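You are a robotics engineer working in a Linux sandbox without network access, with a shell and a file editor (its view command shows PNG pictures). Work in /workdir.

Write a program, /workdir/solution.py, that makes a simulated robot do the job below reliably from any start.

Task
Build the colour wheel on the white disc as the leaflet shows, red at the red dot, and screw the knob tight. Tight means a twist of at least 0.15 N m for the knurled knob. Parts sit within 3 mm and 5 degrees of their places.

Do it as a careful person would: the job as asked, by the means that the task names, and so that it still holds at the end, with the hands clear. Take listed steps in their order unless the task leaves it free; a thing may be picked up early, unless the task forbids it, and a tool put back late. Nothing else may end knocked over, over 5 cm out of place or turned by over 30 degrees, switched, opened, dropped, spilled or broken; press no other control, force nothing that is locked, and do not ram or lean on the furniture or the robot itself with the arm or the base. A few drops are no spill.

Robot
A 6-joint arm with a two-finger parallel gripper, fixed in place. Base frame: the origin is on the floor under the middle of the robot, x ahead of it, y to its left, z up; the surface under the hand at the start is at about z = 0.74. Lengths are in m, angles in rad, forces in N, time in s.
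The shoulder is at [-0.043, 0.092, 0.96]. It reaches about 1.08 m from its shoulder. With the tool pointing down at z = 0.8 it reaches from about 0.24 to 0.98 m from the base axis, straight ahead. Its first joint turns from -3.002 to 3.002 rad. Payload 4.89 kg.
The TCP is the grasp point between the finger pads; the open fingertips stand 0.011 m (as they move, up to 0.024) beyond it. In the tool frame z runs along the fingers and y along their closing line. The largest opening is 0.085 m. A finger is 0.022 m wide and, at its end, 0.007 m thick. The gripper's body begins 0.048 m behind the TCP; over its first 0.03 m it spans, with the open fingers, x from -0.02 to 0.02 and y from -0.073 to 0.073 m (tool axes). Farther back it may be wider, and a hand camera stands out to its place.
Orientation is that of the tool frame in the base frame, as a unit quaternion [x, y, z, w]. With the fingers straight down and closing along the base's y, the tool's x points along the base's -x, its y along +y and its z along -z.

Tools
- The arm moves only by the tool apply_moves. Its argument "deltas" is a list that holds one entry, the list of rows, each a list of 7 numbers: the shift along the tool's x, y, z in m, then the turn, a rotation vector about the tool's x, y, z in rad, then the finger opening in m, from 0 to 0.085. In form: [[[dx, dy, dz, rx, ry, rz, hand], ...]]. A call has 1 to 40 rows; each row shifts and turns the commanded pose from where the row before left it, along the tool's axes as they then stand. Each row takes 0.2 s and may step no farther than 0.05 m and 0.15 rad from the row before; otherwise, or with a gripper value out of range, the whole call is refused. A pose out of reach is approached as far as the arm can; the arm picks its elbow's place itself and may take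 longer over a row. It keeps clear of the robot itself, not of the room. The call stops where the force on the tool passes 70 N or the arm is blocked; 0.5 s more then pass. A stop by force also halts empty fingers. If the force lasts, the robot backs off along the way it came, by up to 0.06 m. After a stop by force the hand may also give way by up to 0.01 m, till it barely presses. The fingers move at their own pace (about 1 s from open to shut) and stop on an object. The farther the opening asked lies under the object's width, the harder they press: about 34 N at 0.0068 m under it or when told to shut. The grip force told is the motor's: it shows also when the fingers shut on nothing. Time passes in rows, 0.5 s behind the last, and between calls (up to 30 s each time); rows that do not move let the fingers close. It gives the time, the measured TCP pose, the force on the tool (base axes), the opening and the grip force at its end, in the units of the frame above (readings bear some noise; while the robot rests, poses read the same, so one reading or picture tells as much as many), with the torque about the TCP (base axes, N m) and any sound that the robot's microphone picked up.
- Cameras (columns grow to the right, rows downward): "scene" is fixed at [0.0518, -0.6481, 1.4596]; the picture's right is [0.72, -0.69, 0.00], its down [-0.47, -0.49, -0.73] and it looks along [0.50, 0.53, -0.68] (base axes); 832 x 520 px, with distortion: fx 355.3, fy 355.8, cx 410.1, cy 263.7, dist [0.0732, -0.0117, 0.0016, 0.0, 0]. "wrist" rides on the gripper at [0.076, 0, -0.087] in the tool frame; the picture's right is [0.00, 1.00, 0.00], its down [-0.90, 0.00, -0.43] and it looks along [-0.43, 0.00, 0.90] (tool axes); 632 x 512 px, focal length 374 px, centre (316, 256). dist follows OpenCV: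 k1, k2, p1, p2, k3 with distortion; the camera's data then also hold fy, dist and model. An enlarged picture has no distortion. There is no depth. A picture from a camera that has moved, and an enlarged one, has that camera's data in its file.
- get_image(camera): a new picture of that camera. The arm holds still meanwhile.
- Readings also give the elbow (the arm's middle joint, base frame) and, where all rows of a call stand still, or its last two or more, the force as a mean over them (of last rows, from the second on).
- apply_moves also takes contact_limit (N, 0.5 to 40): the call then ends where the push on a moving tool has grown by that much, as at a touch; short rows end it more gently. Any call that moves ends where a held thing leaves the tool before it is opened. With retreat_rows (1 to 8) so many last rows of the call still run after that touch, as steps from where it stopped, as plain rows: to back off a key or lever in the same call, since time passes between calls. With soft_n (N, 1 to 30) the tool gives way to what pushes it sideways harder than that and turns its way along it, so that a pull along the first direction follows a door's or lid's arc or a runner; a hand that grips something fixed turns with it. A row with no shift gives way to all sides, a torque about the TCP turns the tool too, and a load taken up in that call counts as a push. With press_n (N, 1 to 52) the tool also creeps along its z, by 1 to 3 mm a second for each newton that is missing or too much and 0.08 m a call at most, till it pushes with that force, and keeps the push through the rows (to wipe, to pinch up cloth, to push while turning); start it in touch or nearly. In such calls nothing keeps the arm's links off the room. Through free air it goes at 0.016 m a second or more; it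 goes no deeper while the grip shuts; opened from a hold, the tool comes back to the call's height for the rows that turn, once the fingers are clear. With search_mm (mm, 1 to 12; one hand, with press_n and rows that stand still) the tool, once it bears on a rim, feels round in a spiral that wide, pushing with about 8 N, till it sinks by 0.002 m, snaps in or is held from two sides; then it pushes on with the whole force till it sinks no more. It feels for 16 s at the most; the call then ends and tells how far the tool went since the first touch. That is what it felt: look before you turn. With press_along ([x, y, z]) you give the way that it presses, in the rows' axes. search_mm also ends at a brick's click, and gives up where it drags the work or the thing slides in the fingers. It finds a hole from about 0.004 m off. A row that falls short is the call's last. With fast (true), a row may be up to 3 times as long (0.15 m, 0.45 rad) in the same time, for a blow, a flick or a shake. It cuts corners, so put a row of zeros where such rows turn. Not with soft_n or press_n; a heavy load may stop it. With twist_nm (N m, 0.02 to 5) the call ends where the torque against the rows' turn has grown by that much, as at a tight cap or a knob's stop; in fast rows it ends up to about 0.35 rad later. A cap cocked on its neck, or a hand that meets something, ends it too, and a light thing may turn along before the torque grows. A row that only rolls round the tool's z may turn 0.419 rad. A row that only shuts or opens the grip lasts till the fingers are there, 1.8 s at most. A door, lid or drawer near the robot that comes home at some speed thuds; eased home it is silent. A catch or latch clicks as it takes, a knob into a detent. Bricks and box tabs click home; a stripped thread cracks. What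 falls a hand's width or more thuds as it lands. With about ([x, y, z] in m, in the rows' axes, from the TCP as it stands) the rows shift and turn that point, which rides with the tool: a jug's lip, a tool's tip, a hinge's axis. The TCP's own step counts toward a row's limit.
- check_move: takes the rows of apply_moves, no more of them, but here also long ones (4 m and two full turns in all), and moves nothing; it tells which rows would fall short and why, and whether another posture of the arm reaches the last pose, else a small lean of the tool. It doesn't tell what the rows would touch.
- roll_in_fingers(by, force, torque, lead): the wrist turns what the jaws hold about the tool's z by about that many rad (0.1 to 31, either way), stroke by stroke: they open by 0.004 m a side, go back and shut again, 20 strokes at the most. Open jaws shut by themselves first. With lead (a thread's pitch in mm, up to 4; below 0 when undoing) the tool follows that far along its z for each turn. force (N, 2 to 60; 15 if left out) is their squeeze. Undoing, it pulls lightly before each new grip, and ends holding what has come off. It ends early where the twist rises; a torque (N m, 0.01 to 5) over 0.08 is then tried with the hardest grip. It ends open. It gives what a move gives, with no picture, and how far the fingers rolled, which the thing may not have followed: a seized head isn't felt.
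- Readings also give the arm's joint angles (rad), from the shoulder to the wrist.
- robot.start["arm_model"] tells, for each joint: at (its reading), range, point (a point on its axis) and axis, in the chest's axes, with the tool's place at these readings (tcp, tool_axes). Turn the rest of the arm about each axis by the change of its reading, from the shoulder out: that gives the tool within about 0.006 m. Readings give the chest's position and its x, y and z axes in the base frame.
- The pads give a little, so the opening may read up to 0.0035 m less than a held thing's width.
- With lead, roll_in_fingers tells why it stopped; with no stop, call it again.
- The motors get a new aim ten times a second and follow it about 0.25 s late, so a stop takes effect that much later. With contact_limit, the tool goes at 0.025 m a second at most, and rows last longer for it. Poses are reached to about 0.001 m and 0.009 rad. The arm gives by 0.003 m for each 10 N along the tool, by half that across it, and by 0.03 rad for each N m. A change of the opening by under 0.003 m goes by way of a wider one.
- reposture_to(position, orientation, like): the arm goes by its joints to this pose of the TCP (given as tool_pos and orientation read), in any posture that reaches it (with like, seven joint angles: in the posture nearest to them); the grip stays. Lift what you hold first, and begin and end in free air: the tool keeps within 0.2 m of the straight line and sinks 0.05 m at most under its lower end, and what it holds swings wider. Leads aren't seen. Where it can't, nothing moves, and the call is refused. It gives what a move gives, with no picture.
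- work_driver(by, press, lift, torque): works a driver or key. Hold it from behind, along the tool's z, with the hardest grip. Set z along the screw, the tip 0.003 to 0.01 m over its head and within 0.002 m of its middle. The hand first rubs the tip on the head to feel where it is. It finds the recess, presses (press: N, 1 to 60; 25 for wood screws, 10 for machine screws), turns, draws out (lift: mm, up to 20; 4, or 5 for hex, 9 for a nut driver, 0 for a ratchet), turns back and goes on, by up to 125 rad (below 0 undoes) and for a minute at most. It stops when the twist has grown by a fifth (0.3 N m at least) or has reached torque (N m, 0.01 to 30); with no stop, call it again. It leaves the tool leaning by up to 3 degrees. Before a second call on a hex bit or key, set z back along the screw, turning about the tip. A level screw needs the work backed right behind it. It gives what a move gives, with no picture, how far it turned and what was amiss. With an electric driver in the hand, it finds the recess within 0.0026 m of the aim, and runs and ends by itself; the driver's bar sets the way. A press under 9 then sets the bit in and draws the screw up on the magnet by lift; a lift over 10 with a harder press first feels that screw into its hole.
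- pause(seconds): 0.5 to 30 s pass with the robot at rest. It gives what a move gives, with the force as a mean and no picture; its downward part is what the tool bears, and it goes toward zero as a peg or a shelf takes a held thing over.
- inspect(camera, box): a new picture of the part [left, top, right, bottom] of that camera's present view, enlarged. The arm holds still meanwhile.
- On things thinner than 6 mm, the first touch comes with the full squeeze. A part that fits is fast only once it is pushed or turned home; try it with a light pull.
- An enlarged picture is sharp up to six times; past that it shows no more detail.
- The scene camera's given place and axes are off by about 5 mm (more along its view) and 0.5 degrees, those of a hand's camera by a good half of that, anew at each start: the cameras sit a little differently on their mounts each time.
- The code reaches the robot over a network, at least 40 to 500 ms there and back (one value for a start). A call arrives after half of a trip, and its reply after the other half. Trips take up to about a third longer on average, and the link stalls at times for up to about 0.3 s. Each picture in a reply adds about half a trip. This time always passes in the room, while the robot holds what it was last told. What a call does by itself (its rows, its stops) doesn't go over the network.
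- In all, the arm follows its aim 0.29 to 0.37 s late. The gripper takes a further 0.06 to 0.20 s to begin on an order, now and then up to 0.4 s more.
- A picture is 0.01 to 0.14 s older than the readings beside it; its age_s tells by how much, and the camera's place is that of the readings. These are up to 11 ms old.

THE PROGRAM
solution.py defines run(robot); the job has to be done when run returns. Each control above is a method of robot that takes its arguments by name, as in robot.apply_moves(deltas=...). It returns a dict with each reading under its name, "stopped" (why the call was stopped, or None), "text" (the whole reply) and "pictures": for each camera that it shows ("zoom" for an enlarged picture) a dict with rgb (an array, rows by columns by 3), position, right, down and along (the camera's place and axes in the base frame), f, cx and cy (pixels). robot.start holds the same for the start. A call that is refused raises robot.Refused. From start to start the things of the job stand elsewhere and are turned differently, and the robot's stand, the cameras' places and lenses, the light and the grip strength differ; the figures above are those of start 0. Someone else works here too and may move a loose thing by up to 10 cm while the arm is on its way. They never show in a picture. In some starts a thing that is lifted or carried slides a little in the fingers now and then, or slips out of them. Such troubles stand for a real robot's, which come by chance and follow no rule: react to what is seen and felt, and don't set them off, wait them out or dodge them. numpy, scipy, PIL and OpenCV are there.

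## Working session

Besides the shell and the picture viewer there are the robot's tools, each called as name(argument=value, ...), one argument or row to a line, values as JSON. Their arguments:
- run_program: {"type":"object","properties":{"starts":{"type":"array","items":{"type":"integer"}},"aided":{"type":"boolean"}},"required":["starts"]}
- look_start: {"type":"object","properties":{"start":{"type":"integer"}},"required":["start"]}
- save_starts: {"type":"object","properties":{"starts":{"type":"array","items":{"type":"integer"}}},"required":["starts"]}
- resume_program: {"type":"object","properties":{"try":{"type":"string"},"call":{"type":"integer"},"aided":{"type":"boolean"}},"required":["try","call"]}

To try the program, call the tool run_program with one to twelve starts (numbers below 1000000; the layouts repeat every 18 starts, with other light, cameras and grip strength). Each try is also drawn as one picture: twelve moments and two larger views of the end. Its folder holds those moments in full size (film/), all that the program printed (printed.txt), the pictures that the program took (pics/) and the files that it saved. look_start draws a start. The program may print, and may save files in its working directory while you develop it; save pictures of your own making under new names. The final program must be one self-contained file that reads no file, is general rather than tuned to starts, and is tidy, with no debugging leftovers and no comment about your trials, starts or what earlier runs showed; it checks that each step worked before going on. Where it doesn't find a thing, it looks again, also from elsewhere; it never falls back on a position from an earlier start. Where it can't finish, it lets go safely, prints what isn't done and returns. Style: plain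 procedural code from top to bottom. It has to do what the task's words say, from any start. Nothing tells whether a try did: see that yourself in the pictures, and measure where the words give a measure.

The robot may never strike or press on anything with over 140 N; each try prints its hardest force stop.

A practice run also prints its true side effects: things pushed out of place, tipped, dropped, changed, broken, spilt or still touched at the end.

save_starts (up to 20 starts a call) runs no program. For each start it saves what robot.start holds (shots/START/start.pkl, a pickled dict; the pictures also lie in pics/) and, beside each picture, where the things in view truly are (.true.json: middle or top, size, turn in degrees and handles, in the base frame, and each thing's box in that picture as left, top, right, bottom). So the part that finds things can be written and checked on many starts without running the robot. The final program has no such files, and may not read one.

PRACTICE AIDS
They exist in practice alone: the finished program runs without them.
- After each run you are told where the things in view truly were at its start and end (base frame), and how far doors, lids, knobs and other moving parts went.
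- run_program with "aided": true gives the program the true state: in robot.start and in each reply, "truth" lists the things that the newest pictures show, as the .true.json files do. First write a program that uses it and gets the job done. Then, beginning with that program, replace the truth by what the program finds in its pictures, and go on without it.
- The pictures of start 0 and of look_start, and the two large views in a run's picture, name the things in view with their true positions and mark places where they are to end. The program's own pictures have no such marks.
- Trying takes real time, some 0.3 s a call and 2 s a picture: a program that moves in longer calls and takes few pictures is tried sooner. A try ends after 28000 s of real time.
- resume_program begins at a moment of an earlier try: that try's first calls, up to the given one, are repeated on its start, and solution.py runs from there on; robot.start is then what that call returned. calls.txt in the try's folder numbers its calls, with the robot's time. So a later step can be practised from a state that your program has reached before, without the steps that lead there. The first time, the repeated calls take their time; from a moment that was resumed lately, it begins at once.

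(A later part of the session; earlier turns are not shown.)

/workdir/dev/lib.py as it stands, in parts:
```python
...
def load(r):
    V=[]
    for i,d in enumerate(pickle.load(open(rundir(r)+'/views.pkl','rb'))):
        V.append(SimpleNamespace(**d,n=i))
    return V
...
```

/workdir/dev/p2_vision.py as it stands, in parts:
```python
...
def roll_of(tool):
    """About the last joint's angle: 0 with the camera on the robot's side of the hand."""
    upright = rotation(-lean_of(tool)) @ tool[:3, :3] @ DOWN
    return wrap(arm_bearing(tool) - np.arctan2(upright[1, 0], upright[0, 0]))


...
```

View /workdir/dev/a.png

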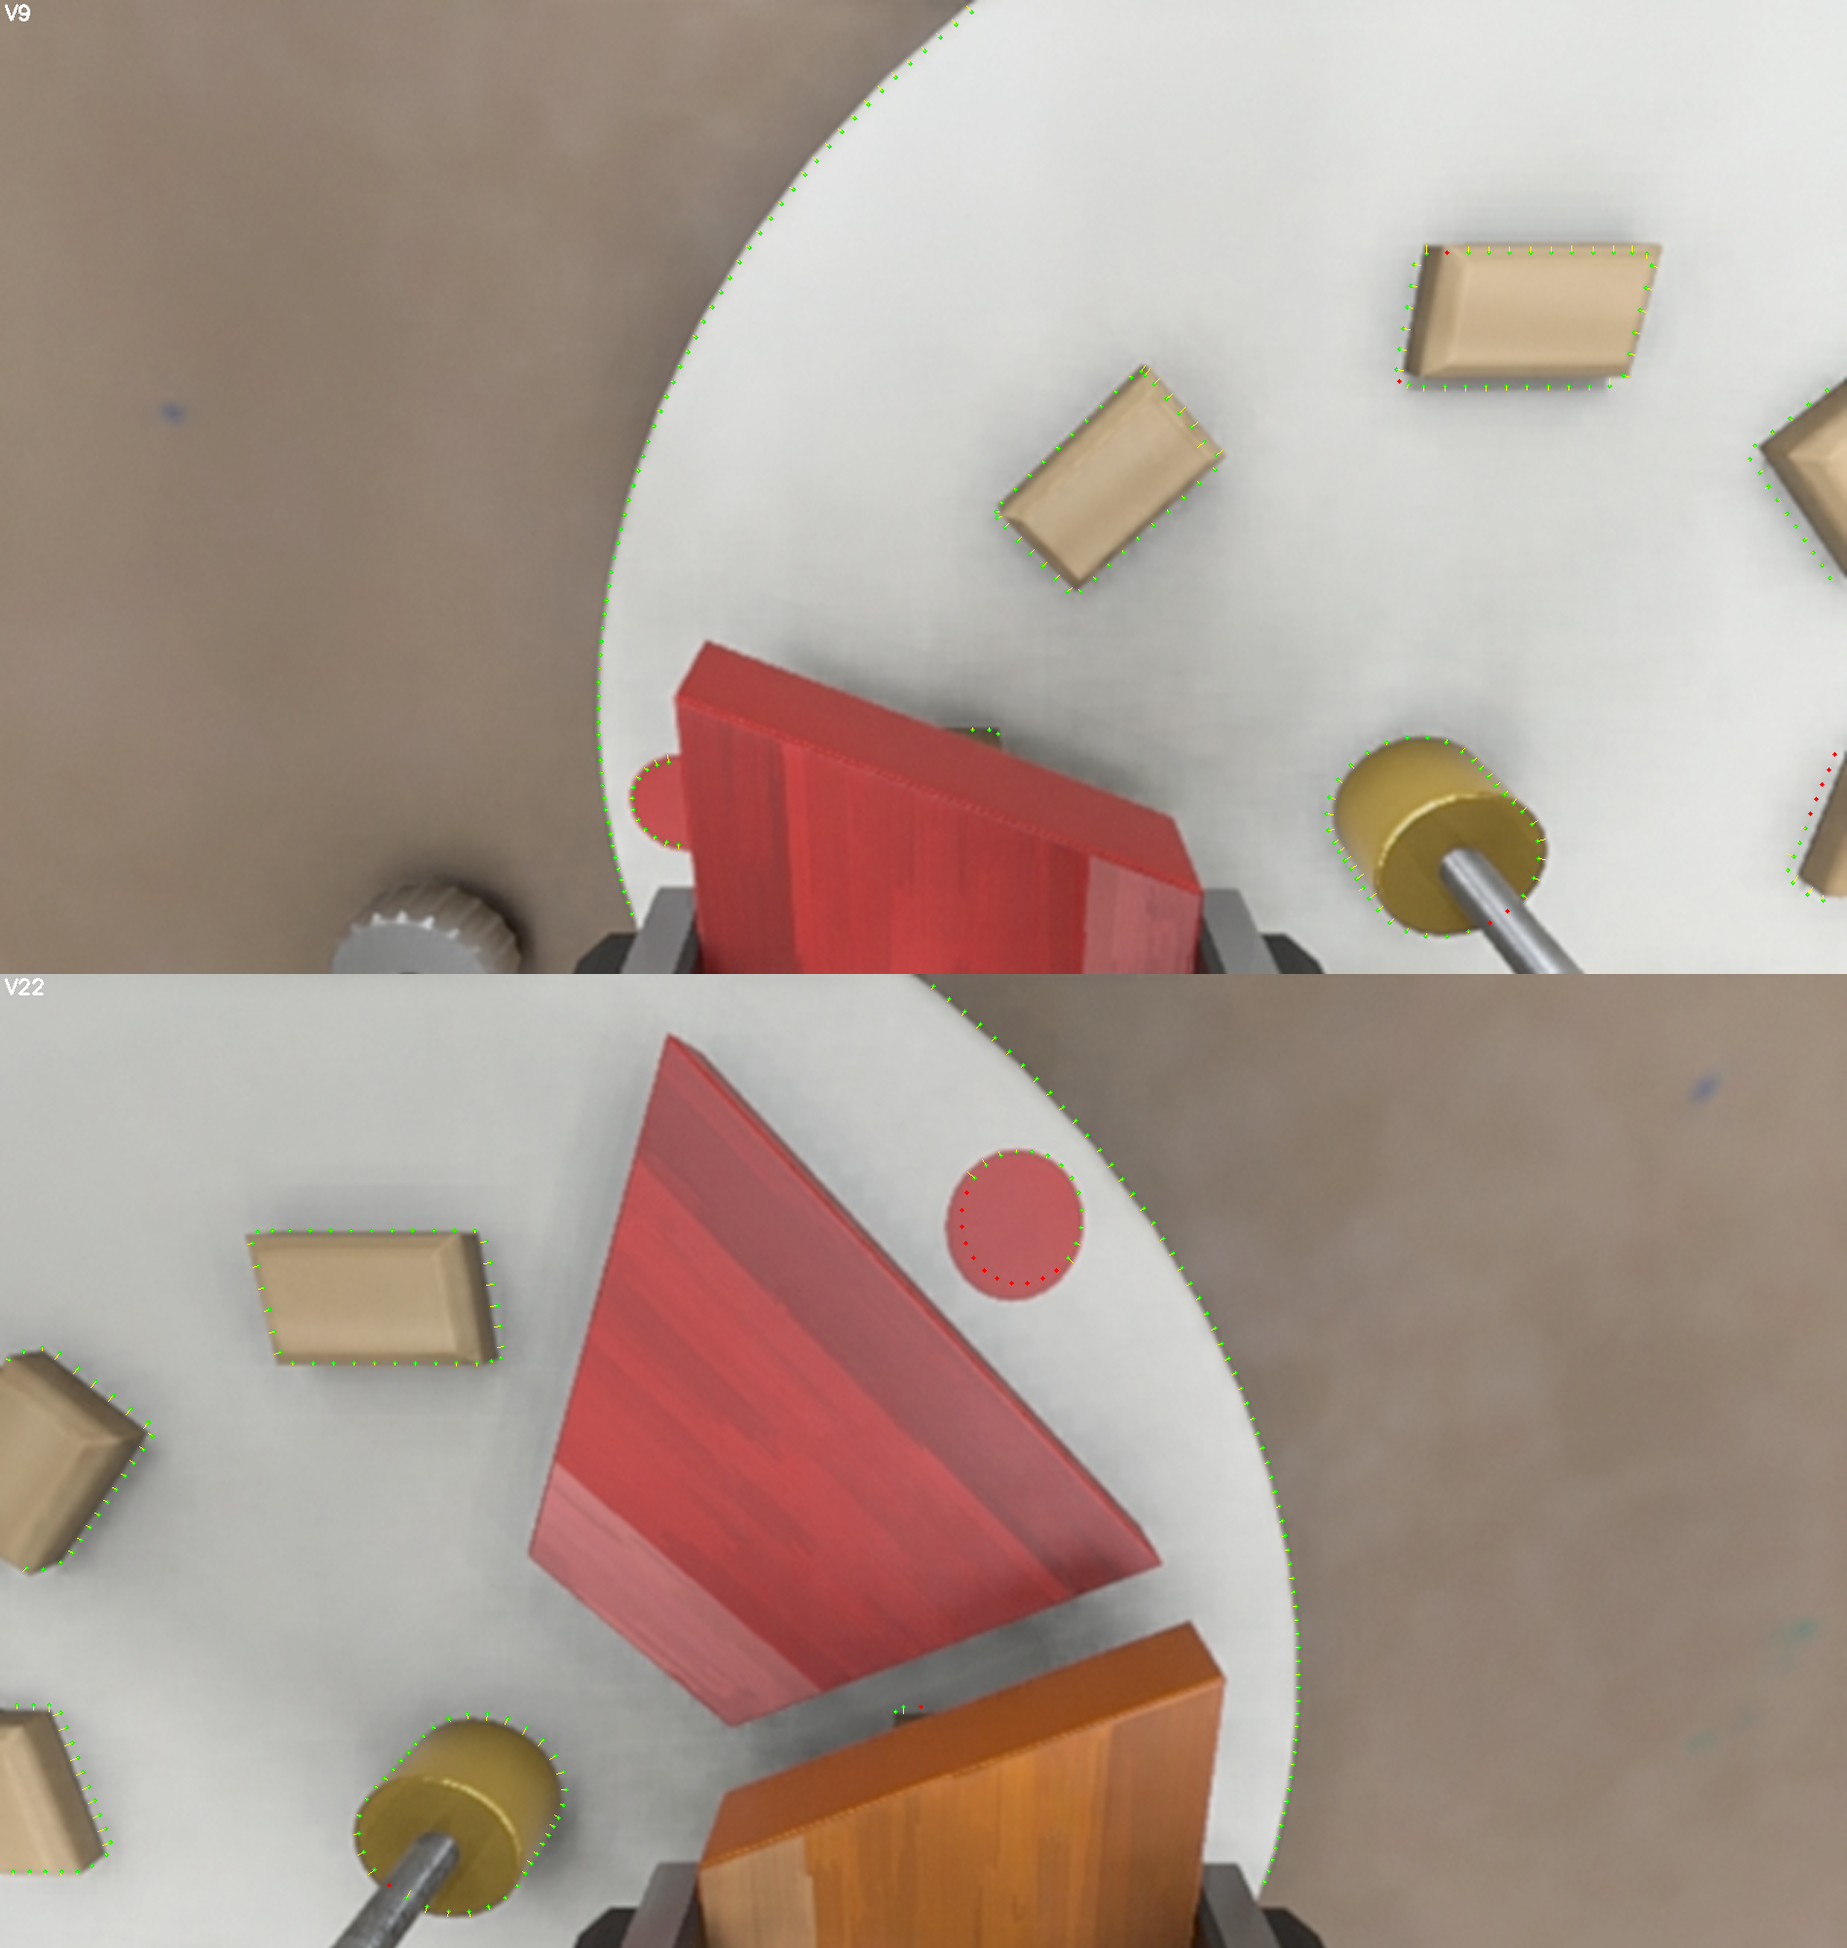

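```bash
cd /workdir; cat > dev/t3.py <<'E'
exec(open('dev/lib.py').read())
V=load(11)
print(V[9].truth); print(V[0].truth)
print(V[9].lens,V[9].focal,V[9].centre)
for v in V[:60]:
    rel=np.linalg.inv(v.tool)@v.camera
    print(v.n,v.holding,np.round(v.tool[:3,3]*1000,1),round(np.degrees(roll_of(v.tool))),np.round(rel[:3,3]*1000,2),np.round(Rotation.from_matrix(rel[:3,:3]).as_rotvec(),4))
E
python3 dev/t3.py; cat runs/011_start0/pics/*wrist.json | head -40; ls runs/011_start0/pics | head
```

```text
[{'name': 'wheel disc', 'centre': [0.7, 0.375, 0.773], 'size': [0.232, 0.232, 0.066], 'yaw': -45.0, 'tilt': 0, 'foot_top_z': [0.74, 0.806]}, {'name': 'red colour block', 'centre': [0.654, 0.327, 0.799], 'size': [0.074, 0.052, 0.016], 'yaw': 135.0, 'tilt': 0, 'foot_top_z': [0.791, 0.807]}, {'name': 'orange colour block', 'centre': [0.457, 0.469, 0.748], 'size': [0.074, 0.052, 0.016], 'yaw': -99.0, 'tilt': 0, 'foot_top_z': [0.74, 0.756]}, {'name': 'yellow colour block', 'centre': [0.896, 0.26, 0.748], 'size': [0.074, 0.052, 0.016], 'yaw': -172.0, 'tilt': 0, 'foot_top_z': [0.74, 0.756]}, {'name': 'green colour block', 'centre': [0.375, 0.538, 0.748], 'size': [0.074, 0.052, 0.016], 'yaw': 73.0, 'tilt': 0, 'foot_top_z': [0.74, 0.756]}, {'name': 'teal colour block', 'centre': [0.737, 0.152, 0.748], 'size': [0.074, 0.052, 0.016], 'yaw': 7.0, 'tilt': 0, 'foot_top_z': [0.74, 0.756]}, {'name': 'blue colour block', 'centre': [0.568, 0.614, 0.748], 'size': [0.074, 0.052, 0.016], 'yaw': -138.0, 'tilt': 0, 'foot_top_z': [0.74, 0.756]}, {'name': 'purple colour block', 'centre': [0.61, 0.516, 0.748], 'size': [0.074, 0.052, 0.016], 'yaw': -124.0, 'tilt': 0, 'foot_top_z': [0.74, 0.756]}, {'name': 'pink colour block', 'centre': [0.843, 0.087, 0.748], 'size': [0.074, 0.052, 0.016], 'yaw': -59.0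, 'tilt': 0, 'foot_top_z': [0.74, 0.756]}, {'name': 'three-armed pointer', 'centre': [0.455, 0.277, 0.747], 'size': [0.09, 0.078, 0.014], 'yaw': 49.0, 'tilt': 0, 'foot_top_z': [0.74, 0.754]}, {'name': 'knurled knob', 'centre': [0.618, 0.239, 0.748], 'size': [0.028, 0.028, 0.016], 'yaw': 113.0, 'tilt': 0, 'foot_top_z': [0.74, 0.756]}, {'name': 'leaflet', 'centre': [0.923, 0.489, 0.873], 'size': [0.42, 0.193, 0.265], 'yaw': -46.0, 'tilt': 0, 'foot_top_z': [0.74, 1.005]}, {'name': 'pressure block', 'centre': [0.94, 0.029, 0.747], 'size': [0.019, 0.024, 0.014], 'yaw': -41.0, 'tilt': 0, 'foot_top_z': [0.74, 0.754]}, {'name': 'thumb nut', 'centre': [0.99, 0.078, 0.748], 'size': [0.026, 0.026, 0.016], 'yaw': -45.0, 'tilt': 0, 'foot_top_z': [0.74, 0.756]}, {'name': 'brass spacer', 'centre': [0.894, -0.017, 0.746], 'size': [0.019, 0.024, 0.012], 'yaw': -50.0, 'tilt': 0, 'foot_top_z': [0.74, 0.752]}]
[{'name': 'wheel disc', 'centre': [0.7, 0.375, 0.773], 'size': [0.232, 0.232, 0.066], 'yaw': -45.0, 'tilt': 0, 'foot_top_z': [0.74, 0.806]}, {'name': 'red colour block', 'centre': [0.504, 0.168, 0.748], 'size': [0.074, 0.052, 0.016], 'yaw': 89.0, 'tilt': 0, 'foot_top_z': [0.74, 0.756]}, {'name': 'orange colour block', 'centre': [0.457, 0.469, 0.748], 'size': [0.074, 0.052, 0.016], 'yaw': -99.0, 'tilt': 0, 'foot_top_z': [0.74, 0.756]}, {'name': 'yellow colour block', 'centre': [0.896, 0.26, 0.748], 'size': [0.074, 0.052, 0.016], 'yaw': -172.0, 'tilt': 0, 'foot_top_z': [0.74, 0.756]}, {'name': 'green colour block', 'centre': [0.375, 0.538, 0.748], 'size': [0.074, 0.052, 0.016], 'yaw': 73.0, 'tilt': 0, 'foot_top_z': [0.74, 0.756]}, {'name': 'teal colour block', 'centre': [0.737, 0.152, 0.748], 'size': [0.074, 0.052, 0.016], 'yaw': 7.0, 'tilt': 0, 'foot_top_z': [0.74, 0.756]}, {'name': 'blue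 colour block', 'centre': [0.568, 0.614, 0.748], 'size': [0.074, 0.052, 0.016], 'yaw': -138.0, 'tilt': 0, 'foot_top_z': [0.74, 0.756]}, {'name': 'purple colour block', 'centre': [0.61, 0.516, 0.748], 'size': [0.074, 0.052, 0.016], 'yaw': -124.0, 'tilt': 0, 'foot_top_z': [0.74, 0.756]}, {'name': 'pink colour block', 'centre': [0.843, 0.087, 0.748], 'size': [0.074, 0.052, 0.016], 'yaw': -59.0, 'tilt': 0, 'foot_top_z': [0.74, 0.756]}, {'name': 'three-armed pointer', 'centre': [0.455, 0.277, 0.747], 'size': [0.09, 0.078, 0.014], 'yaw': 49.0, 'tilt': 0, 'foot_top_z': [0.74, 0.754]}, {'name': 'knurled knob', 'centre': [0.618, 0.239, 0.748], 'size': [0.028, 0.028, 0.016], 'yaw': 113.0, 'tilt': 0, 'foot_top_z': [0.74, 0.756]}, {'name': 'leaflet', 'centre': [0.923, 0.489, 0.873], 'size': [0.42, 0.193, 0.265], 'yaw': -46.0, 'tilt': 0, 'foot_top_z': [0.74, 1.005]}]
[0. 0. 0. 0. 0.] [374. 374.] [315.5 255.5]
0 None [672.9 366.2 992.6] 0 [ 76.44   0.11 -86.92] [-0.3466 -0.3496  1.5426]
1 None [698.8 378.2 904.1] -97 [ 76.51   0.2  -86.83] [-0.3484 -0.3475  1.5434]
2 None [712.6 381.9 863.1] 0 [ 76.16   0.24 -86.75] [-0.3463 -0.3484  1.5425]
3 None [700.9 377.6 902.9] 97 [ 7.640e+01 -1.000e-02 -8.712e+01] [-0.349  -0.3505  1.542 ]
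4 None [ 594.2  325.4 1073.3] 0 [ 76.23   0.17 -87.08] [-0.3457 -0.3485  1.5444]
5 None [ 770.3  155.8 1073. ] 0 [ 76.16   0.14 -87.15] [-0.3458 -0.3484  1.5427]
6 None [ 477.7  526.  1070.4] 1 [ 76.14  -0.13 -87.3 ] [-0.3479 -0.3474  1.5429]
7 None [ 503.7  120.8 1073.5] 0 [ 76.31   0.59 -87.14] [-0.3466 -0.3505  1.5421]
8 None [503.9 168.  803.4] 95 [ 76.66   0.28 -86.92] [-0.349  -0.3512  1.5437]
9 red [654.4 326.7 815.5] 63 [ 76.4   -0.14 -86.98] [-0.3482 -0.3506  1.5416]
10 red [671.7 364.4 994.7] 0 [ 76.08   0.32 -86.83] [-0.3461 -0.3474  1.5438]
11 red [652.5 327.7 814. ] 63 [ 76.51   0.3  -87.16] [-0.3471 -0.3515  1.5418]
12 red [673.4 364.4 993.3] 0 [ 7.624e+01 -1.000e-02 -8.703e+01] [-0.3468 -0.3474  1.5443]
13 red [652.9 327.3 814.3] 63 [ 7.654e+01  2.000e-02 -8.678e+01] [-0.3476 -0.351   1.544 ]
14 None [698.5 375.9 902. ] 0 [ 76.22   0.15 -87.02] [-0.3468 -0.3489  1.5428]
15 None [455.7 469.4 804. ] -44 [ 76.39  -0.17 -87.27] [-0.3484 -0.347   1.5441]
16 orange [633.8 372.8 814.2] 111 [ 76.74   0.11 -86.88] [-0.3495 -0.3531  1.542 ]
17 None [505.2 403.  932.4] 0 [ 76.1    0.31 -87.2 ] [-0.3479 -0.3462  1.5436]
18 None [514.4 408.4 804.5] -111 [ 76.03  -0.14 -87.11] [-0.3483 -0.3478  1.5432]
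19 orange [633.8 373.8 814.3] -69 [ 75.66  -0.1  -87.21] [-0.3494 -0.3459  1.5428]
20 None [506.3 403.4 932.8] 0 [ 76.28   0.14 -87.17] [-0.3454 -0.3482  1.5421]
21 None [513.1 408.4 803.7] -30 [ 76.21  -0.31 -86.95] [-0.3482 -0.3456  1.5445]
22 orange [633.7 375.3 814.7] -68 [ 75.96   0.16 -87.25] [-0.3476 -0.3467  1.543 ]
23 orange [634.2 372.8 815.1] -69 [ 76.35   0.15 -87.12] [-0.3493 -0.3463  1.5446]
24 None [699.7 375.2 903. ] 0 [ 76.35   0.23 -87.08] [-0.3464 -0.3487  1.5433]
25 None [896.  260.1 804.7] 0 [ 7.634e+01  6.000e-02 -8.670e+01] [-0.3471 -0.349   1.5434]
26 yellow [652.5 421.8 813.5] 159 [ 7.661e+01 -4.000e-02 -8.692e+01] [-0.3512 -0.3497  1.542 ]
27 None [506.  422.6 931.3] 0 [ 76.32   0.22 -87.04] [-0.3463 -0.3488  1.5433]
28 None [515.  427.2 804.1] -63 [ 7.606e+01  5.000e-02 -8.728e+01] [-0.3466 -0.3473  1.5414]
29 yellow [652.7 420.6 814.4] -21 [ 76.15   0.12 -86.98] [-0.3464 -0.3469  1.5424]
30 None [505.4 422.1 932.5] 0 [ 76.41   0.23 -87.11] [-0.3456 -0.3462  1.5427]
31 None [513.6 427.3 803.6] 18 [ 76.32   0.33 -87.07] [-0.3466 -0.3488  1.5429]
32 None [505.2 421.3 932.7] 0 [ 76.18   0.24 -86.85] [-0.3462 -0.3493  1.5428]
33 None [515.2 427.2 803.8] 18 [ 76.54   0.44 -87.17] [-0.3458 -0.3496  1.5409]
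34 None [506.3 422.8 933.4] 0 [ 7.611e+01  3.000e-02 -8.682e+01] [-0.3482 -0.3483  1.5435]
35 None [514.3 427.4 804.7] 18 [ 7.667e+01  2.000e-02 -8.693e+01] [-0.3486 -0.3481  1.5421]
36 yellow [651.7 419.8 814.7] -20 [ 75.98   0.32 -86.88] [-0.3466 -0.3475  1.5422]
37 None [698.8 375.2 901.8] 0 [ 76.18   0.73 -86.88] [-0.3459 -0.3485  1.5437]
38 None [374.5 537.5 803.5] -26 [ 7.624e+01 -6.000e-02 -8.685e+01] [-0.3477 -0.3473  1.5446]
39 green [698.3 442.1 815. ] 25 [ 76.15   0.25 -87.1 ] [-0.3479 -0.3484  1.5427]
40 None [506.5 442.3 933.7] 0 [ 76.14   0.24 -86.99] [-0.3461 -0.3479  1.5443]
41 None [515.4 446.8 804.1] -18 [ 76.26   0.27 -87.1 ] [-0.3468 -0.348   1.5428]
42 green [699.2 442.8 813.9] 24 [ 76.4    0.36 -87.1 ] [-0.3481 -0.3484  1.5426]
43 None [699.7 374.7 903.4] 0 [ 76.43   0.23 -86.93] [-0.3481 -0.3499  1.544 ]
44 None [738.2 152.3 804.4] -6 [ 76.49   0.2  -86.97] [-0.3477 -0.3484  1.544 ]
45 teal [747.1 422.6 815.1] 66 [ 7.653e+01  1.000e-02 -8.666e+01] [-0.3486 -0.3504  1.5429]
46 None [699.3 374.9 903. ] 0 [ 76.36   0.35 -86.85] [-0.3463 -0.3501  1.543 ]
47 None [565.7 614.5 804.3] -1 [ 76.35   0.31 -86.8 ] [-0.3466 -0.3478  1.5411]
48 blue [765.5 376.  815. ] -72 [ 76.02  -0.09 -86.79] [-0.3474 -0.3474  1.5437]
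49 None [699.4 374.6 903.2] 0 [ 7.632e+01  5.000e-02 -8.687e+01] [-0.3463 -0.3489  1.543 ]
50 None [611.3 517.1 803.8] -23 [ 76.04  -0.15 -87.  ] [-0.348  -0.3474  1.5427]
51 purple [747.5 328.9 814. ] -30 [ 76.22   0.09 -87.  ] [-0.3477 -0.3475  1.5455]
52 None [699.4 374.8 903.2] 0 [ 76.16   0.41 -87.15] [-0.3466 -0.3488  1.5435]
53 None [846.3  87.7 804. ] -125 [ 7.615e+01 -1.000e-02 -8.708e+01] [-0.35   -0.3474  1.543 ]
54 pink [701.1 308.1 812.8] 14 [ 76.3    0.09 -86.8 ] [-0.3469 -0.3495  1.5426]
55 None [699.  374.6 902.5] 0 [ 76.14   0.22 -87.  ] [-0.3466 -0.3471  1.543 ]
56 None [444.7 285.3 810.2] -59 [ 76.08   0.25 -87.12] [-0.3474 -0.3466  1.5443]
57 pointer [699.  375.9 846.9] 35 [ 7.680e+01 -7.000e-02 -8.678e+01] [-0.348  -0.3504  1.5412]
58 None [505.2 343.  931.9] 0 [ 76.03  -0.09 -87.1 ] [-0.3457 -0.3493  1.5425]
59 None [515.1 347.6 810.1] -9 [ 76.44   0.54 -87.02] [-0.3459 -0.3491  1.5421]
{"position": [0.1651, 0.4061, 1.1064], "right": [-0.0015, 1.0, -0.002], "down": [0.903, 0.0022, 0.4295], "along": [0.4295, -0.001, -0.903], "f": 374.0, "cx": 316.0, "cy": 256.0, "age_s": 0.053}{"position": [0.6008, 0.3404, 1.0794], "right": [-0.3404, 0.9402, -0.0042], "down": [0.8479, 0.3088, 0.4309], "along": [0.4065, 0.1431, -0.9024], "f": 374.0, "cx": 316.0, "cy": 256.0, "age_s": 0.033}{"position": [0.7342, 0.3102, 0.9908], "right": [-0.8867, -0.4625, 0.0018], "down": [-0.4167, 0.8005, 0.4308], "along": [-0.2006, 0.3812, -0.9024], "f": 374.0, "cx": 316.0, "cy": 256.0, "age_s": 0.039}{"position": [0.6412, 0.3559, 0.95], "right": [-0.3447, 0.9387, -0.001], "down": [0.8487, 0.3121, 0.4268], "along": [0.401, 0.1463, -0.9043], "f": 374.0, "cx": 316.0, "cy": 256.0, "age_s": 0.047}{"position": [0.6838, 0.4522, 0.9899], "right": [0.975, 0.2221, 0.0002], "down": [0.2001, -0.8791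, 0.4328], "along": [0.0963, -0.4219, -0.9015], "f": 374.0, "cx": 316.0, "cy": 256.0, "age_s": 0.029}{"position": [0.5223, 0.2998, 1.1603], "right": [-0.3293, 0.9442, 0.0045], "down": [0.8536, 0.2956, 0.4291], "along": [0.4038, 0.1452, -0.9032], "f": 374.0, "cx": 316.0, "cy": 256.0, "age_s": 0.05}{"position": [0.694, 0.1535, 1.16], "right": [-0.0317, 0.9995, -0.0017], "down": [0.9023, 0.0293, 0.4301], "along": [0.43, 0.0122, -0.9027], "f": 374.0, "cx": 316.0, "cy": 256.0, "age_s": 0.03}{"position": [0.4189, 0.478, 1.1579], "right": [-0.6377, 0.7703, -0.0072], "down": [0.6948, 0.5791, 0.4264], "along": [0.3327, 0.2669, -0.9045], "f": 374.0, "cx": 316.0, "cy": 256.0, "age_s": 0.023}{"position": [0.4276, 0.123, 1.1608], "right": [0.0281, 0.9996, 0.0035], "down": [0.9034, -0.0269, 0.4281], "along": [0.428, -0.0089, -0.9037], "f": 374.0, "cx": 316.0, "cy": 256.0, "age_s": 0.033}{"position": [0.5044, 0.2449, 0.8901], "right": [1.0, -0.0045, -0.0011], "down": [-0.0036, -0.9008, 0.4342], "along": [-0.0029, -0.4342, -0.9008], "f": 374.0, "cx": 316.0, "cy": 256.0, "age_s": 0.046}{"position": [0.6007, 0.381, 0.9025], "right": [0.7084, 0.7058, -0.0061], "down": [0.6389, -0.6375, 0.4307], "along": [0.3, -0.309, -0.9024], "f": 374.0, "cx": 316.0, "cy": 256.0, "age_s": 0.023}{"position": [0.5998, 0.3384, 1.0812], "right": [-0.3416, 0.9399, 0.0007], "down": [0.8479, 0.3079, 0.4317], "along": [0.4055, 0.148, -0.902], "f": 374.0, "cx": 316.0, "cy": 256.0, "age_s": 0.029}{"position": [0.5991, 0.3829, 0.9009], "right": [0.7137, 0.7004, -0.0058], "down": [0.6328, -0.6413, 0.4339], "along": [0.3002, -0.3134, -0.9009], "f": 374.0, "cx": 316.0, "cy": 256.0, "age_s": 0.038}{"position": [0.6021, 0.3383, 1.0806], "right": [-0.3393, 0.9407, 0.0026], "down": [0.8519, 0.3061, 0.4249], "along": [0.399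, 0.1465, -0.9052], "f": 374.0, "cx": 316.0, "cy": 256.0, "age_s": 0.025}{"position": [0.5996, 0.3822, 0.9011], "right": [0.7151, 0.699, -0.0062], "down": [0.6328, -0.6436, 0.4305], "along": [0.2969, -0.3118, -0.9026], "f": 374.0, "cx": 316.0, "cy": 256.0, "age_s": 0.027}{"position": [0.6268, 0.3503, 0.9891], "right": [-0.344, 0.939, -0.0072], "down": [0.8475, 0.3138, 0.4282], "along": [0.4043, 0.1413, -0.9036], "f": 374.0, "cx": 316.0, "cy": 256.0, "age_s": 0.038}{"position": [0.4447, 0.3943, 0.8917], "right": [-0.9891, 0.1479, 0.0007], "down": [0.1343, 0.8957, 0.4238], "along": [0.062, 0.4192, -0.9057], "f": 374.0, "cx": 316.0, "cy": 256.0, "age_s": 0.022}{"position": [0.634, 0.4493, 0.9013], "right": [0.9999, 0.0081, -0.0107], "down": [0.0119, -0.9025, 0.4305], "along": [-0.0062, -0.4306, -0.9026], "f": 374.0, "cx": 316.0, "cy": 256.0, "age_s": 0.052}{"position": [0.4382, 0.3662, 1.0193], "right": [-0.4855, 0.8743, 0.0002], "down": [0.7887, 0.4378, 0.4317], "along": [0.3773, 0.2097, -0.902], "f": 374.0, "cx": 316.0, "cy": 256.0, "age_s": 0.043}{"position": [0.5724, 0.3594, 0.8917], "right": [-0.645, -0.7642, -0.0021], "down": [-0.6912, 0.5821, 0.4283], "along": [-0.3261, 0.2776, -0.9036], "f": 374.0, "cx": 316.0, "cy": 256.0, "age_s": 0.039}{"position": [0.6343, 0.2979, 0.9013], "right": [-1.0, -0.0089, -0.0007], "down": [-0.0083, 0.9022, 0.4315], "along": [-0.0033, 0.4314, -0.9021], "f": 374.0, "cx": 316.0, "cy": 256.0, "age_s": 0.045}{"position": [0.4402, 0.3668, 1.0206], "right": [-0.4862, 0.8738, -0.0018], "down": [0.7925, 0.4418, 0.4205], "along": [0.3682, 0.203, -0.9073], "f": 374.0, "cx": 316.0, "cy": 256.0, "age_s": 0.021}{"position": [0.4741, 0.3422, 0.8901], "right": [-0.8586, 0.5126, 0.0025], "down": [0.4626, 0.7728, 0.4345], "along": [0.2208, 0.3742, -0.9007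], "f": 374.0, "cx": 316.0, "cy": 256.0, "age_s": 0.048}{"position": [0.6334, 0.2986, 0.9013], "right": [-1.0, -0.0013, -0.0022], "down": [-0.0022, 0.9, 0.436], "along": [0.0014, 0.436, -0.9], "f": 374.0, "cx": 316.0, "cy": 256.0, "age_s": 0.05}{"position": [0.6341, 0.2962, 0.902], "right": [-1.0, -0.0056, -0.0034], "down": [-0.0065, 0.9021, 0.4315], "along": [0.0006, 0.4315, -0.9021], "f": 374.0, "cx": 316.0, "cy": 256.0, "age_s": 0.053}{"position": [0.6277, 0.3492, 0.9899], "right": [-0.3399, 0.9405, 0.0003], "down": [0.8488, 0.3066, 0.4309], "along": [0.4051, 0.1467, -0.9025], "f": 374.0, "cx": 316.0, "cy": 256.0, "age_s": 0.022}{"position": [0.8204, 0.2495, 0.8914], "right": [-0.1386, 0.9904, -0.001], "down": [0.8944, 0.1256, 0.4294], "along": [0.4253, 0.0586, -0.9031], "f": 374.0, "cx": 316.0, "cy": 256.0, "age_s": 0.04}{"position": [0.7058, 0.4767, 0.9005], "right": [0.7154, -0.6987, 0.0035], "down": [-0.6316, -0.6444, 0.4312], "along": [-0.2991, -0.3106, -0.9023], "f": 374.0, "cx": 316.0, "cy": 256.0, "age_s": 0.024}{"position": [0.4397, 0.3838, 1.0179], "right": [-0.5083, 0.8612, -0.003], "down": [0.7751, 0.459, 0.434], "along": [0.3751, 0.2182, -0.9009], "f": 374.0, "cx": 316.0, "cy": 256.0, "age_s": 0.043}{"position": [0.5193, 0.3514, 0.8915], "right": [-0.9979, -0.0635, -0.0049], "down": [-0.0595, 0.9024, 0.4268], "along": [-0.0226, 0.4263, -0.9043], "f": 374.0, "cx": 316.0, "cy": 256.0, "age_s": 0.05}{"position": [0.599, 0.3668, 0.9015], "right": [-0.7122, 0.702, -0.0041], "down": [0.6337, 0.6454, 0.4264], "along": [0.302, 0.301, -0.9045], "f": 374.0, "cx": 316.0, "cy": 256.0, "age_s": 0.048}{"position": [0.4397, 0.3824, 1.0193], "right": [-0.513, 0.8583, 0.0067], "down": [0.7762, 0.4605, 0.4306], "along": [0.3665, 0.2261, -0.9026], "f": 374.0, "cx": 316.0, "cy":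 256.0, "age_s": 0.037}{"position": [0.439, 0.4103, 0.8905], "right": [-0.224, 0.9746, 0.0004], "down": [0.8795, 0.2019, 0.431], "along": [0.42, 0.097, -0.9024], "f": 374.0, "cx": 316.0, "cy": 256.0, "age_s": 0.034}{"position": [0.4396, 0.3829, 1.0197], "right": [-0.5069, 0.862, -0.0014], "down": [0.7791, 0.4588, 0.4273], "along": [0.369, 0.2155, -0.9041], "f": 374.0, "cx": 316.0, "cy": 256.0, "age_s": 0.049}{"position": [0.4401, 0.4109, 0.8907], "right": [-0.2237, 0.9747, -0.0072], "down": [0.8783, 0.2047, 0.4322], "along": [0.4227, 0.0904, -0.9017], "f": 374.0, "cx": 316.0, "cy": 256.0, "age_s": 0.041}{"position": [0.4414, 0.3841, 1.0207], "right": [-0.512, 0.8589, -0.0002], "down": [0.7779, 0.4638, 0.4239], "along": [0.3642, 0.2169, -0.9057], "f": 374.0, "cx": 316.0, "cy": 256.0, "age_s": 0.049}{"position": [0.4395, 0.4109, 0.8917], "right": [-0.225, 0.9744, -0.0077], "down": [0.8794, 0.2065, 0.4289], "along": [0.4195, 0.0897, -0.9033], "f": 374.0, "cx": 316.0, "cy": 256.0, "age_s": 0.031}{"position": [0.5976, 0.366, 0.9013], "right": [-0.7096, 0.7046, -0.0022], "down": [0.6349, 0.6408, 0.4316], "along": [0.3055, 0.3049, -0.9021], "f": 374.0, "cx": 316.0, "cy": 256.0, "age_s": 0.048}{"position": [0.6269, 0.3501, 0.9887], "right": [-0.3396, 0.9405, -0.0034], "down": [0.8496, 0.3082, 0.428], "along": [0.4037, 0.1425, -0.9037], "f": 374.0, "cx": 316.0, "cy": 256.0, "age_s": 0.051}{"position": [0.3522, 0.4643, 0.8901], "right": [-0.9567, 0.2913, -0.0017], "down": [0.262, 0.8631, 0.4316], "along": [0.1272, 0.4124, -0.9021], "f": 374.0, "cx": 316.0, "cy": 256.0, "age_s": 0.051}{"position": [0.6225, 0.4424, 0.9024], "right": [-0.0039, 1.0, -0.0043], "down": [0.9048, 0.0053, 0.4259], "along": [0.4259, -0.0023, -0.9048], "f": 374.0, "cx": 316.0, "cy": 256.0, "age_s": 0.051}{"position":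 [0.4415, 0.402, 1.0204], "right": [-0.5292, 0.8485, -0.0019], "down": [0.7649, 0.4781, 0.4316], "along": [0.3671, 0.2269, -0.9021], "f": 374.0, "cx": 316.0, "cy": 256.0, "age_s": 0.039}{"position": [0.4666, 0.3882, 0.8912], "right": [-0.7705, 0.6374, -0.0007], "down": [0.5757, 0.6963, 0.4286], "along": [0.2737, 0.3299, -0.9035], "f": 374.0, "cx": 316.0, "cy": 256.0, "age_s": 0.023}{"position": [0.6228, 0.4429, 0.901], "right": [-0.008, 1.0, -0.0042], "down": [0.903, 0.009, 0.4296], "along": [0.4296, -0.0004, -0.903], "f": 374.0, "cx": 316.0, "cy": 256.0, "age_s": 0.046}{"position": [0.6278, 0.3487, 0.9903], "right": [-0.3392, 0.9407, 0.0012], "down": [0.8492, 0.3056, 0.4307], "along": [0.4048, 0.1471, -0.9025], "f": 374.0, "cx": 316.0, "cy": 256.0, "age_s": 0.038}{"position": [0.6623, 0.1431, 0.8914], "right": [-0.1284, 0.9918, -0.0061], "down": [0.8955, 0.1185, 0.429], "along": [0.4261, 0.0495, -0.9033], "f": 374.0, "cx": 316.0, "cy": 256.0, "age_s": 0.04}{"position": [0.6926, 0.4761, 0.9019], "right": [0.7004, 0.7138, -0.0017], "down": [0.6452, -0.632, 0.4294], "along": [0.3054, -0.3018, -0.9032], "f": 374.0, "cx": 316.0, "cy": 256.0, "age_s": 0.051}{"position": [0.6279, 0.3493, 0.9903], "right": [-0.3399, 0.9405, -0.0012], "down": [0.8515, 0.3083, 0.4242], "along": [0.3993, 0.1432, -0.9056], "f": 374.0, "cx": 316.0, "cy": 256.0, "age_s": 0.041}{"position": [0.5087, 0.5637, 0.8911], "right": [-0.6694, 0.7428, -0.0011], "down": [0.6709, 0.6053, 0.4284], "along": [0.319, 0.2861, -0.9035], "f": 374.0, "cx": 316.0, "cy": 256.0, "age_s": 0.03}{"position": [0.766, 0.3001, 0.9019], "right": [-1.0, -0.0061, -0.0012], "down": [-0.0061, 0.9041, 0.4273], "along": [-0.0016, 0.4273, -0.9041], "f": 374.0, "cx": 316.0, "cy": 256.0, "age_s": 0.027}{"position": [0.6275, 0.3491, 0.9901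], "right": [-0.3364, 0.9417, -0.0035], "down": [0.8503, 0.3054, 0.4286], "along": [0.4046, 0.1411, -0.9036], "f": 374.0, "cx": 316.0, "cy": 256.0, "age_s": 0.047}{"position": [0.5697, 0.454, 0.8912], "right": [-0.832, 0.5547, 0.0032], "down": [0.5034, 0.7527, 0.4242], "along": [0.2329, 0.3546, -0.9056], "f": 374.0, "cx": 316.0, "cy": 256.0, "age_s": 0.051}{"position": [0.6942, 0.2741, 0.9008], "right": [-0.715, 0.6992, 0.0018], "down": [0.6314, 0.6446, 0.431], "along": [0.3002, 0.3094, -0.9023], "f": 374.0, "cx": 316.0, "cy": 256.0, "age_s": 0.03}{"position": [0.6277, 0.3493, 0.9904], "right": [-0.3434, 0.9392, -0.0051], "down": [0.848, 0.3124, 0.4283], "along": [0.4038, 0.1428, -0.9036], "f": 374.0, "cx": 316.0, "cy": 256.0, "age_s": 0.034}{"position": [0.8856, 0.0221, 0.8908], "right": [-0.8565, -0.5162, -0.0008], "down": [-0.4654, 0.7717, 0.4334], "along": [-0.2231, 0.3716, -0.9012], "f": 374.0, "cx": 316.0, "cy": 256.0, "age_s": 0.028}{"position": [0.6248, 0.3083, 0.8996], "right": [-0.0096, 0.9999, -0.0116], "down": [0.9029, 0.0137, 0.4295], "along": [0.4296, -0.0064, -0.903], "f": 374.0, "cx": 316.0, "cy": 256.0, "age_s": 0.03}{"position": [0.627, 0.3488, 0.9892], "right": [-0.3405, 0.9402, -0.0009], "down": [0.848, 0.3075, 0.4316], "along": [0.4061, 0.1461, -0.9021], "f": 374.0, "cx": 316.0, "cy": 256.0, "age_s": 0.026}{"position": [0.4306, 0.2104, 0.8972], "right": [-0.9833, 0.1816, -0.0004], "down": [0.1638, 0.8881, 0.4295], "along": [0.0784, 0.4223, -0.9031], "f": 374.0, "cx": 316.0, "cy": 256.0, "age_s": 0.022}{"position": [0.6251, 0.3954, 0.934], "right": [0.2568, 0.9665, -0.0003], "down": [0.874, -0.2321, 0.4269], "along": [0.4126, -0.1099, -0.9043], "f": 374.0, "cx": 316.0, "cy": 256.0, "age_s": 0.025}{"position": [0.4357, 0.3119, 1.0189], "right": [-0.401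, 0.9161, 0.0036], "down": [0.8277, 0.3605, 0.4299], "along": [0.3925, 0.1753, -0.9029], "f": 374.0, "cx": 316.0, "cy": 256.0, "age_s": 0.039}{"position": [0.4503, 0.307, 0.8971], "right": [-0.543, 0.8397, -0.0084], "down": [0.7566, 0.4936, 0.429], "along": [0.3644, 0.2266, -0.9033], "f": 374.0, "cx": 316.0, "cy": 256.0, "age_s": 0.031}{"position": [0.6264, 0.396, 0.9344], "right": [0.259, 0.9659, -0.0], "down": [0.8686, -0.2329, 0.4374], "along": [0.4225, -0.1133, -0.8993], "f": 374.0, "cx": 316.0, "cy": 256.0, "age_s": 0.052}{"position": [0.749, 0.2364, 1.0194], "right": [-0.1436, 0.9896, -0.008], "down": [0.8942, 0.1332, 0.4273], "along": [0.424, 0.0543, -0.904], "f": 374.0, "cx": 316.0, "cy": 256.0, "age_s": 0.032}{"position": [0.761, 0.2302, 0.8977], "right": [-0.227, 0.9739, 0.0026], "down": [0.8793, 0.2038, 0.4306], "along": [0.4189, 0.1, -0.9025], "f": 374.0, "cx": 316.0, "cy": 256.0, "age_s": 0.041}{"position": [0.6264, 0.3931, 0.9345], "right": [0.2532, 0.9674, -0.0008], "down": [0.8754, -0.2288, 0.4258], "along": [0.4118, -0.1085, -0.9048], "f": 374.0, "cx": 316.0, "cy": 256.0, "age_s": 0.054}{"position": [0.7484, 0.2345, 1.0192], "right": [-0.1411, 0.99, 0.0037], "down": [0.8932, 0.1257, 0.4318], "along": [0.427, 0.0642, -0.902], "f": 374.0, "cx": 316.0, "cy": 256.0, "age_s": 0.021}{"position": [0.7598, 0.2284, 0.8968], "right": [-0.2333, 0.9724, -0.0105], "down": [0.8779, 0.2153, 0.4278], "along": [0.4182, 0.0906, -0.9038], "f": 374.0, "cx": 316.0, "cy": 256.0, "age_s": 0.037}{"position": [0.6256, 0.3934, 0.9355], "right": [0.2567, 0.9665, -0.0008], "down": [0.8754, -0.2322, 0.424], "along": [0.4097, -0.1095, -0.9056], "f": 374.0, "cx": 316.0, "cy": 256.0, "age_s": 0.025}{"position": [0.4522, 0.2632, 1.0206], "right": [-0.2935, 0.9559, -0.0071], "down": [0.8624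, 0.2679, 0.4295], "along": [0.4125, 0.1199, -0.9031], "f": 374.0, "cx": 316.0, "cy": 256.0, "age_s": 0.039}{"position": [0.4668, 0.2545, 0.8969], "right": [-0.4474, 0.8943, -0.0002], "down": [0.8067, 0.4036, 0.4317], "along": [0.3861, 0.193, -0.902], "f": 374.0, "cx": 316.0, "cy": 256.0, "age_s": 0.025}{"position": [0.6255, 0.3939, 0.9353], "right": [0.2493, 0.9684, 0.001], "down": [0.8743, -0.2255, 0.4297], "along": [0.4164, -0.1063, -0.9029], "f": 374.0, "cx": 316.0, "cy": 256.0, "age_s": 0.043}{"position": [0.4352, 0.3126, 1.0195], "right": [-0.4012, 0.916, 0.0007], "down": [0.8278, 0.3623, 0.4285], "along": [0.3922, 0.1725, -0.9036], "f": 374.0, "cx": 316.0, "cy": 256.0, "age_s": 0.023}{"position": [0.4518, 0.3067, 0.8973], "right": [-0.5389, 0.8424, -0.001], "down": [0.7605, 0.487, 0.4294], "along": [0.3623, 0.2306, -0.9031], "f": 374.0, "cx": 316.0, "cy": 256.0, "age_s": 0.045}{"position": [0.6242, 0.3957, 0.9349], "right": [0.258, 0.9662, -0.0021], "down": [0.8716, -0.2318, 0.432], "along": [0.4169, -0.1133, -0.9019], "f": 374.0, "cx": 316.0, "cy": 256.0, "age_s": 0.024}{"position": [0.4354, 0.3118, 1.0197], "right": [-0.4017, 0.9158, 0.0036], "down": [0.8283, 0.3616, 0.4281], "along": [0.3908, 0.175, -0.9037], "f": 374.0, "cx": 316.0, "cy": 256.0, "age_s": 0.041}{"position": [0.4504, 0.3058, 0.8966], "right": [-0.5435, 0.8394, -0.0082], "down": [0.7567, 0.4942, 0.428], "along": [0.3633, 0.2264, -0.9037], "f": 374.0, "cx": 316.0, "cy": 256.0, "age_s": 0.039}{"position": [0.6266, 0.3948, 0.9354], "right": [0.26, 0.9656, 0.0027], "down": [0.8742, -0.2366, 0.4242], "along": [0.4103, -0.1079, -0.9055], "f": 374.0, "cx": 316.0, "cy": 256.0, "age_s": 0.051}{"position": [0.7484, 0.2355, 1.0196], "right": [-0.1417, 0.9898, -0.0076], "down": [0.8924, 0.1311, 0.4318], "along":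 [0.4284, 0.0545, -0.9019], "f": 374.0, "cx": 316.0, "cy": 256.0, "age_s": 0.025}{"position": [0.7606, 0.2289, 0.8957], "right": [-0.2371, 0.9715, 0.0017], "down": [0.8788, 0.2138, 0.4267], "along": [0.4141, 0.1026, -0.9044], "f": 374.0, "cx": 316.0, "cy": 256.0, "age_s": 0.027}{"position": [0.6266, 0.3953, 0.935], "right": [0.2556, 0.9667, -0.0046], "down": [0.8725, -0.2286, 0.4319], "along": [0.4166, -0.1144, -0.9019], "f": 374.0, "cx": 316.0, "cy": 256.0, "age_s": 0.025}{"position": [0.7512, 0.2347, 1.0198], "right": [-0.1451, 0.9894, 0.0001], "down": [0.8941, 0.1311, 0.4283], "along": [0.4237, 0.0622, -0.9036], "f": 374.0, "cx": 316.0, "cy": 256.0, "age_s": 0.052}{"position": [0.7603, 0.2301, 0.8976], "right": [-0.2235, 0.9747, -0.0053], "down": [0.8821, 0.2046, 0.4243], "along": [0.4146, 0.0901, -0.9056], "f": 374.0, "cx": 316.0, "cy": 256.0, "age_s": 0.051}{"position": [0.6247, 0.3941, 0.935], "right": [0.2562, 0.9666, 0.0023], "down": [0.8716, -0.232, 0.4318], "along": [0.4179, -0.1086, -0.902], "f": 374.0, "cx": 316.0, "cy": 256.0, "age_s": 0.052}{"position": [0.4533, 0.2635, 1.02], "right": [-0.2948, 0.9555, 0.0004], "down": [0.8656, 0.2668, 0.4237], "along": [0.4047, 0.1252, -0.9059], "f": 374.0, "cx": 316.0, "cy": 256.0, "age_s": 0.03}{"position": [0.4663, 0.2512, 0.8961], "right": [-0.449, 0.8936, -0.0036], "down": [0.8051, 0.4063, 0.432], "along": [0.3875, 0.191, -0.9018], "f": 374.0, "cx": 316.0, "cy": 256.0, "age_s": 0.043}{"position": [0.6271, 0.3947, 0.9351], "right": [0.259, 0.9659, -0.001], "down": [0.8742, -0.234, 0.4256], "along": [0.4109, -0.1111, -0.9049], "f": 374.0, "cx": 316.0, "cy": 256.0, "age_s": 0.021}{"position": [0.7484, 0.2336, 1.0208], "right": [-0.1463, 0.9893, 0.0032], "down": [0.8927, 0.1306, 0.4313], "along": [0.4264, 0.0659, -0.9022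], "f": 374.0, "cx": 316.0, "cy": 256.0, "age_s": 0.045}{"position": [0.7591, 0.2304, 0.8964], "right": [-0.2305, 0.973, 0.0037], "down": [0.8818, 0.2072, 0.4235], "along": [0.4114, 0.1009, -0.9059], "f": 374.0, "cx": 316.0, "cy": 256.0, "age_s": 0.038}{"position": [0.6255, 0.3955, 0.9357], "right": [0.2552, 0.9669, -0.001], "down": [0.8742, -0.2302, 0.4276], "along": [0.4132, -0.1099, -0.904], "f": 374.0, "cx": 316.0, "cy": 256.0, "age_s": 0.039}{"position": [0.4364, 0.3114, 1.0182], "right": [-0.4062, 0.9138, -0.0003], "down": [0.8237, 0.3662, 0.433], "along": [0.3957, 0.1756, -0.9014], "f": 374.0, "cx": 316.0, "cy": 256.0, "age_s": 0.037}{"position": [0.4502, 0.3057, 0.899], "right": [-0.5345, 0.8452, 0.0063], "down": [0.7676, 0.4822, 0.4223], "along": [0.3539, 0.2306, -0.9064], "f": 374.0, "cx": 316.0, "cy": 256.0, "age_s": 0.023}{"position": [0.6266, 0.3942, 0.9355], "right": [0.2602, 0.9656, 0.0], "down": [0.8714, -0.2348, 0.4308], "along": [0.416, -0.112, -0.9024], "f": 374.0, "cx": 316.0, "cy": 256.0, "age_s": 0.048}{"position": [0.7502, 0.2331, 1.0201], "right": [-0.1409, 0.99, 0.0026], "down": [0.895, 0.1263, 0.4278], "along": [0.4232, 0.0626, -0.9039], "f": 374.0, "cx": 316.0, "cy": 256.0, "age_s": 0.024}000_scene.json
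000_scene.png
000_wrist.json
000_wrist.png
001_scene.json
001_scene.png
003_wrist.json
003_wrist.png
006_wrist.json
006_wrist.png
```

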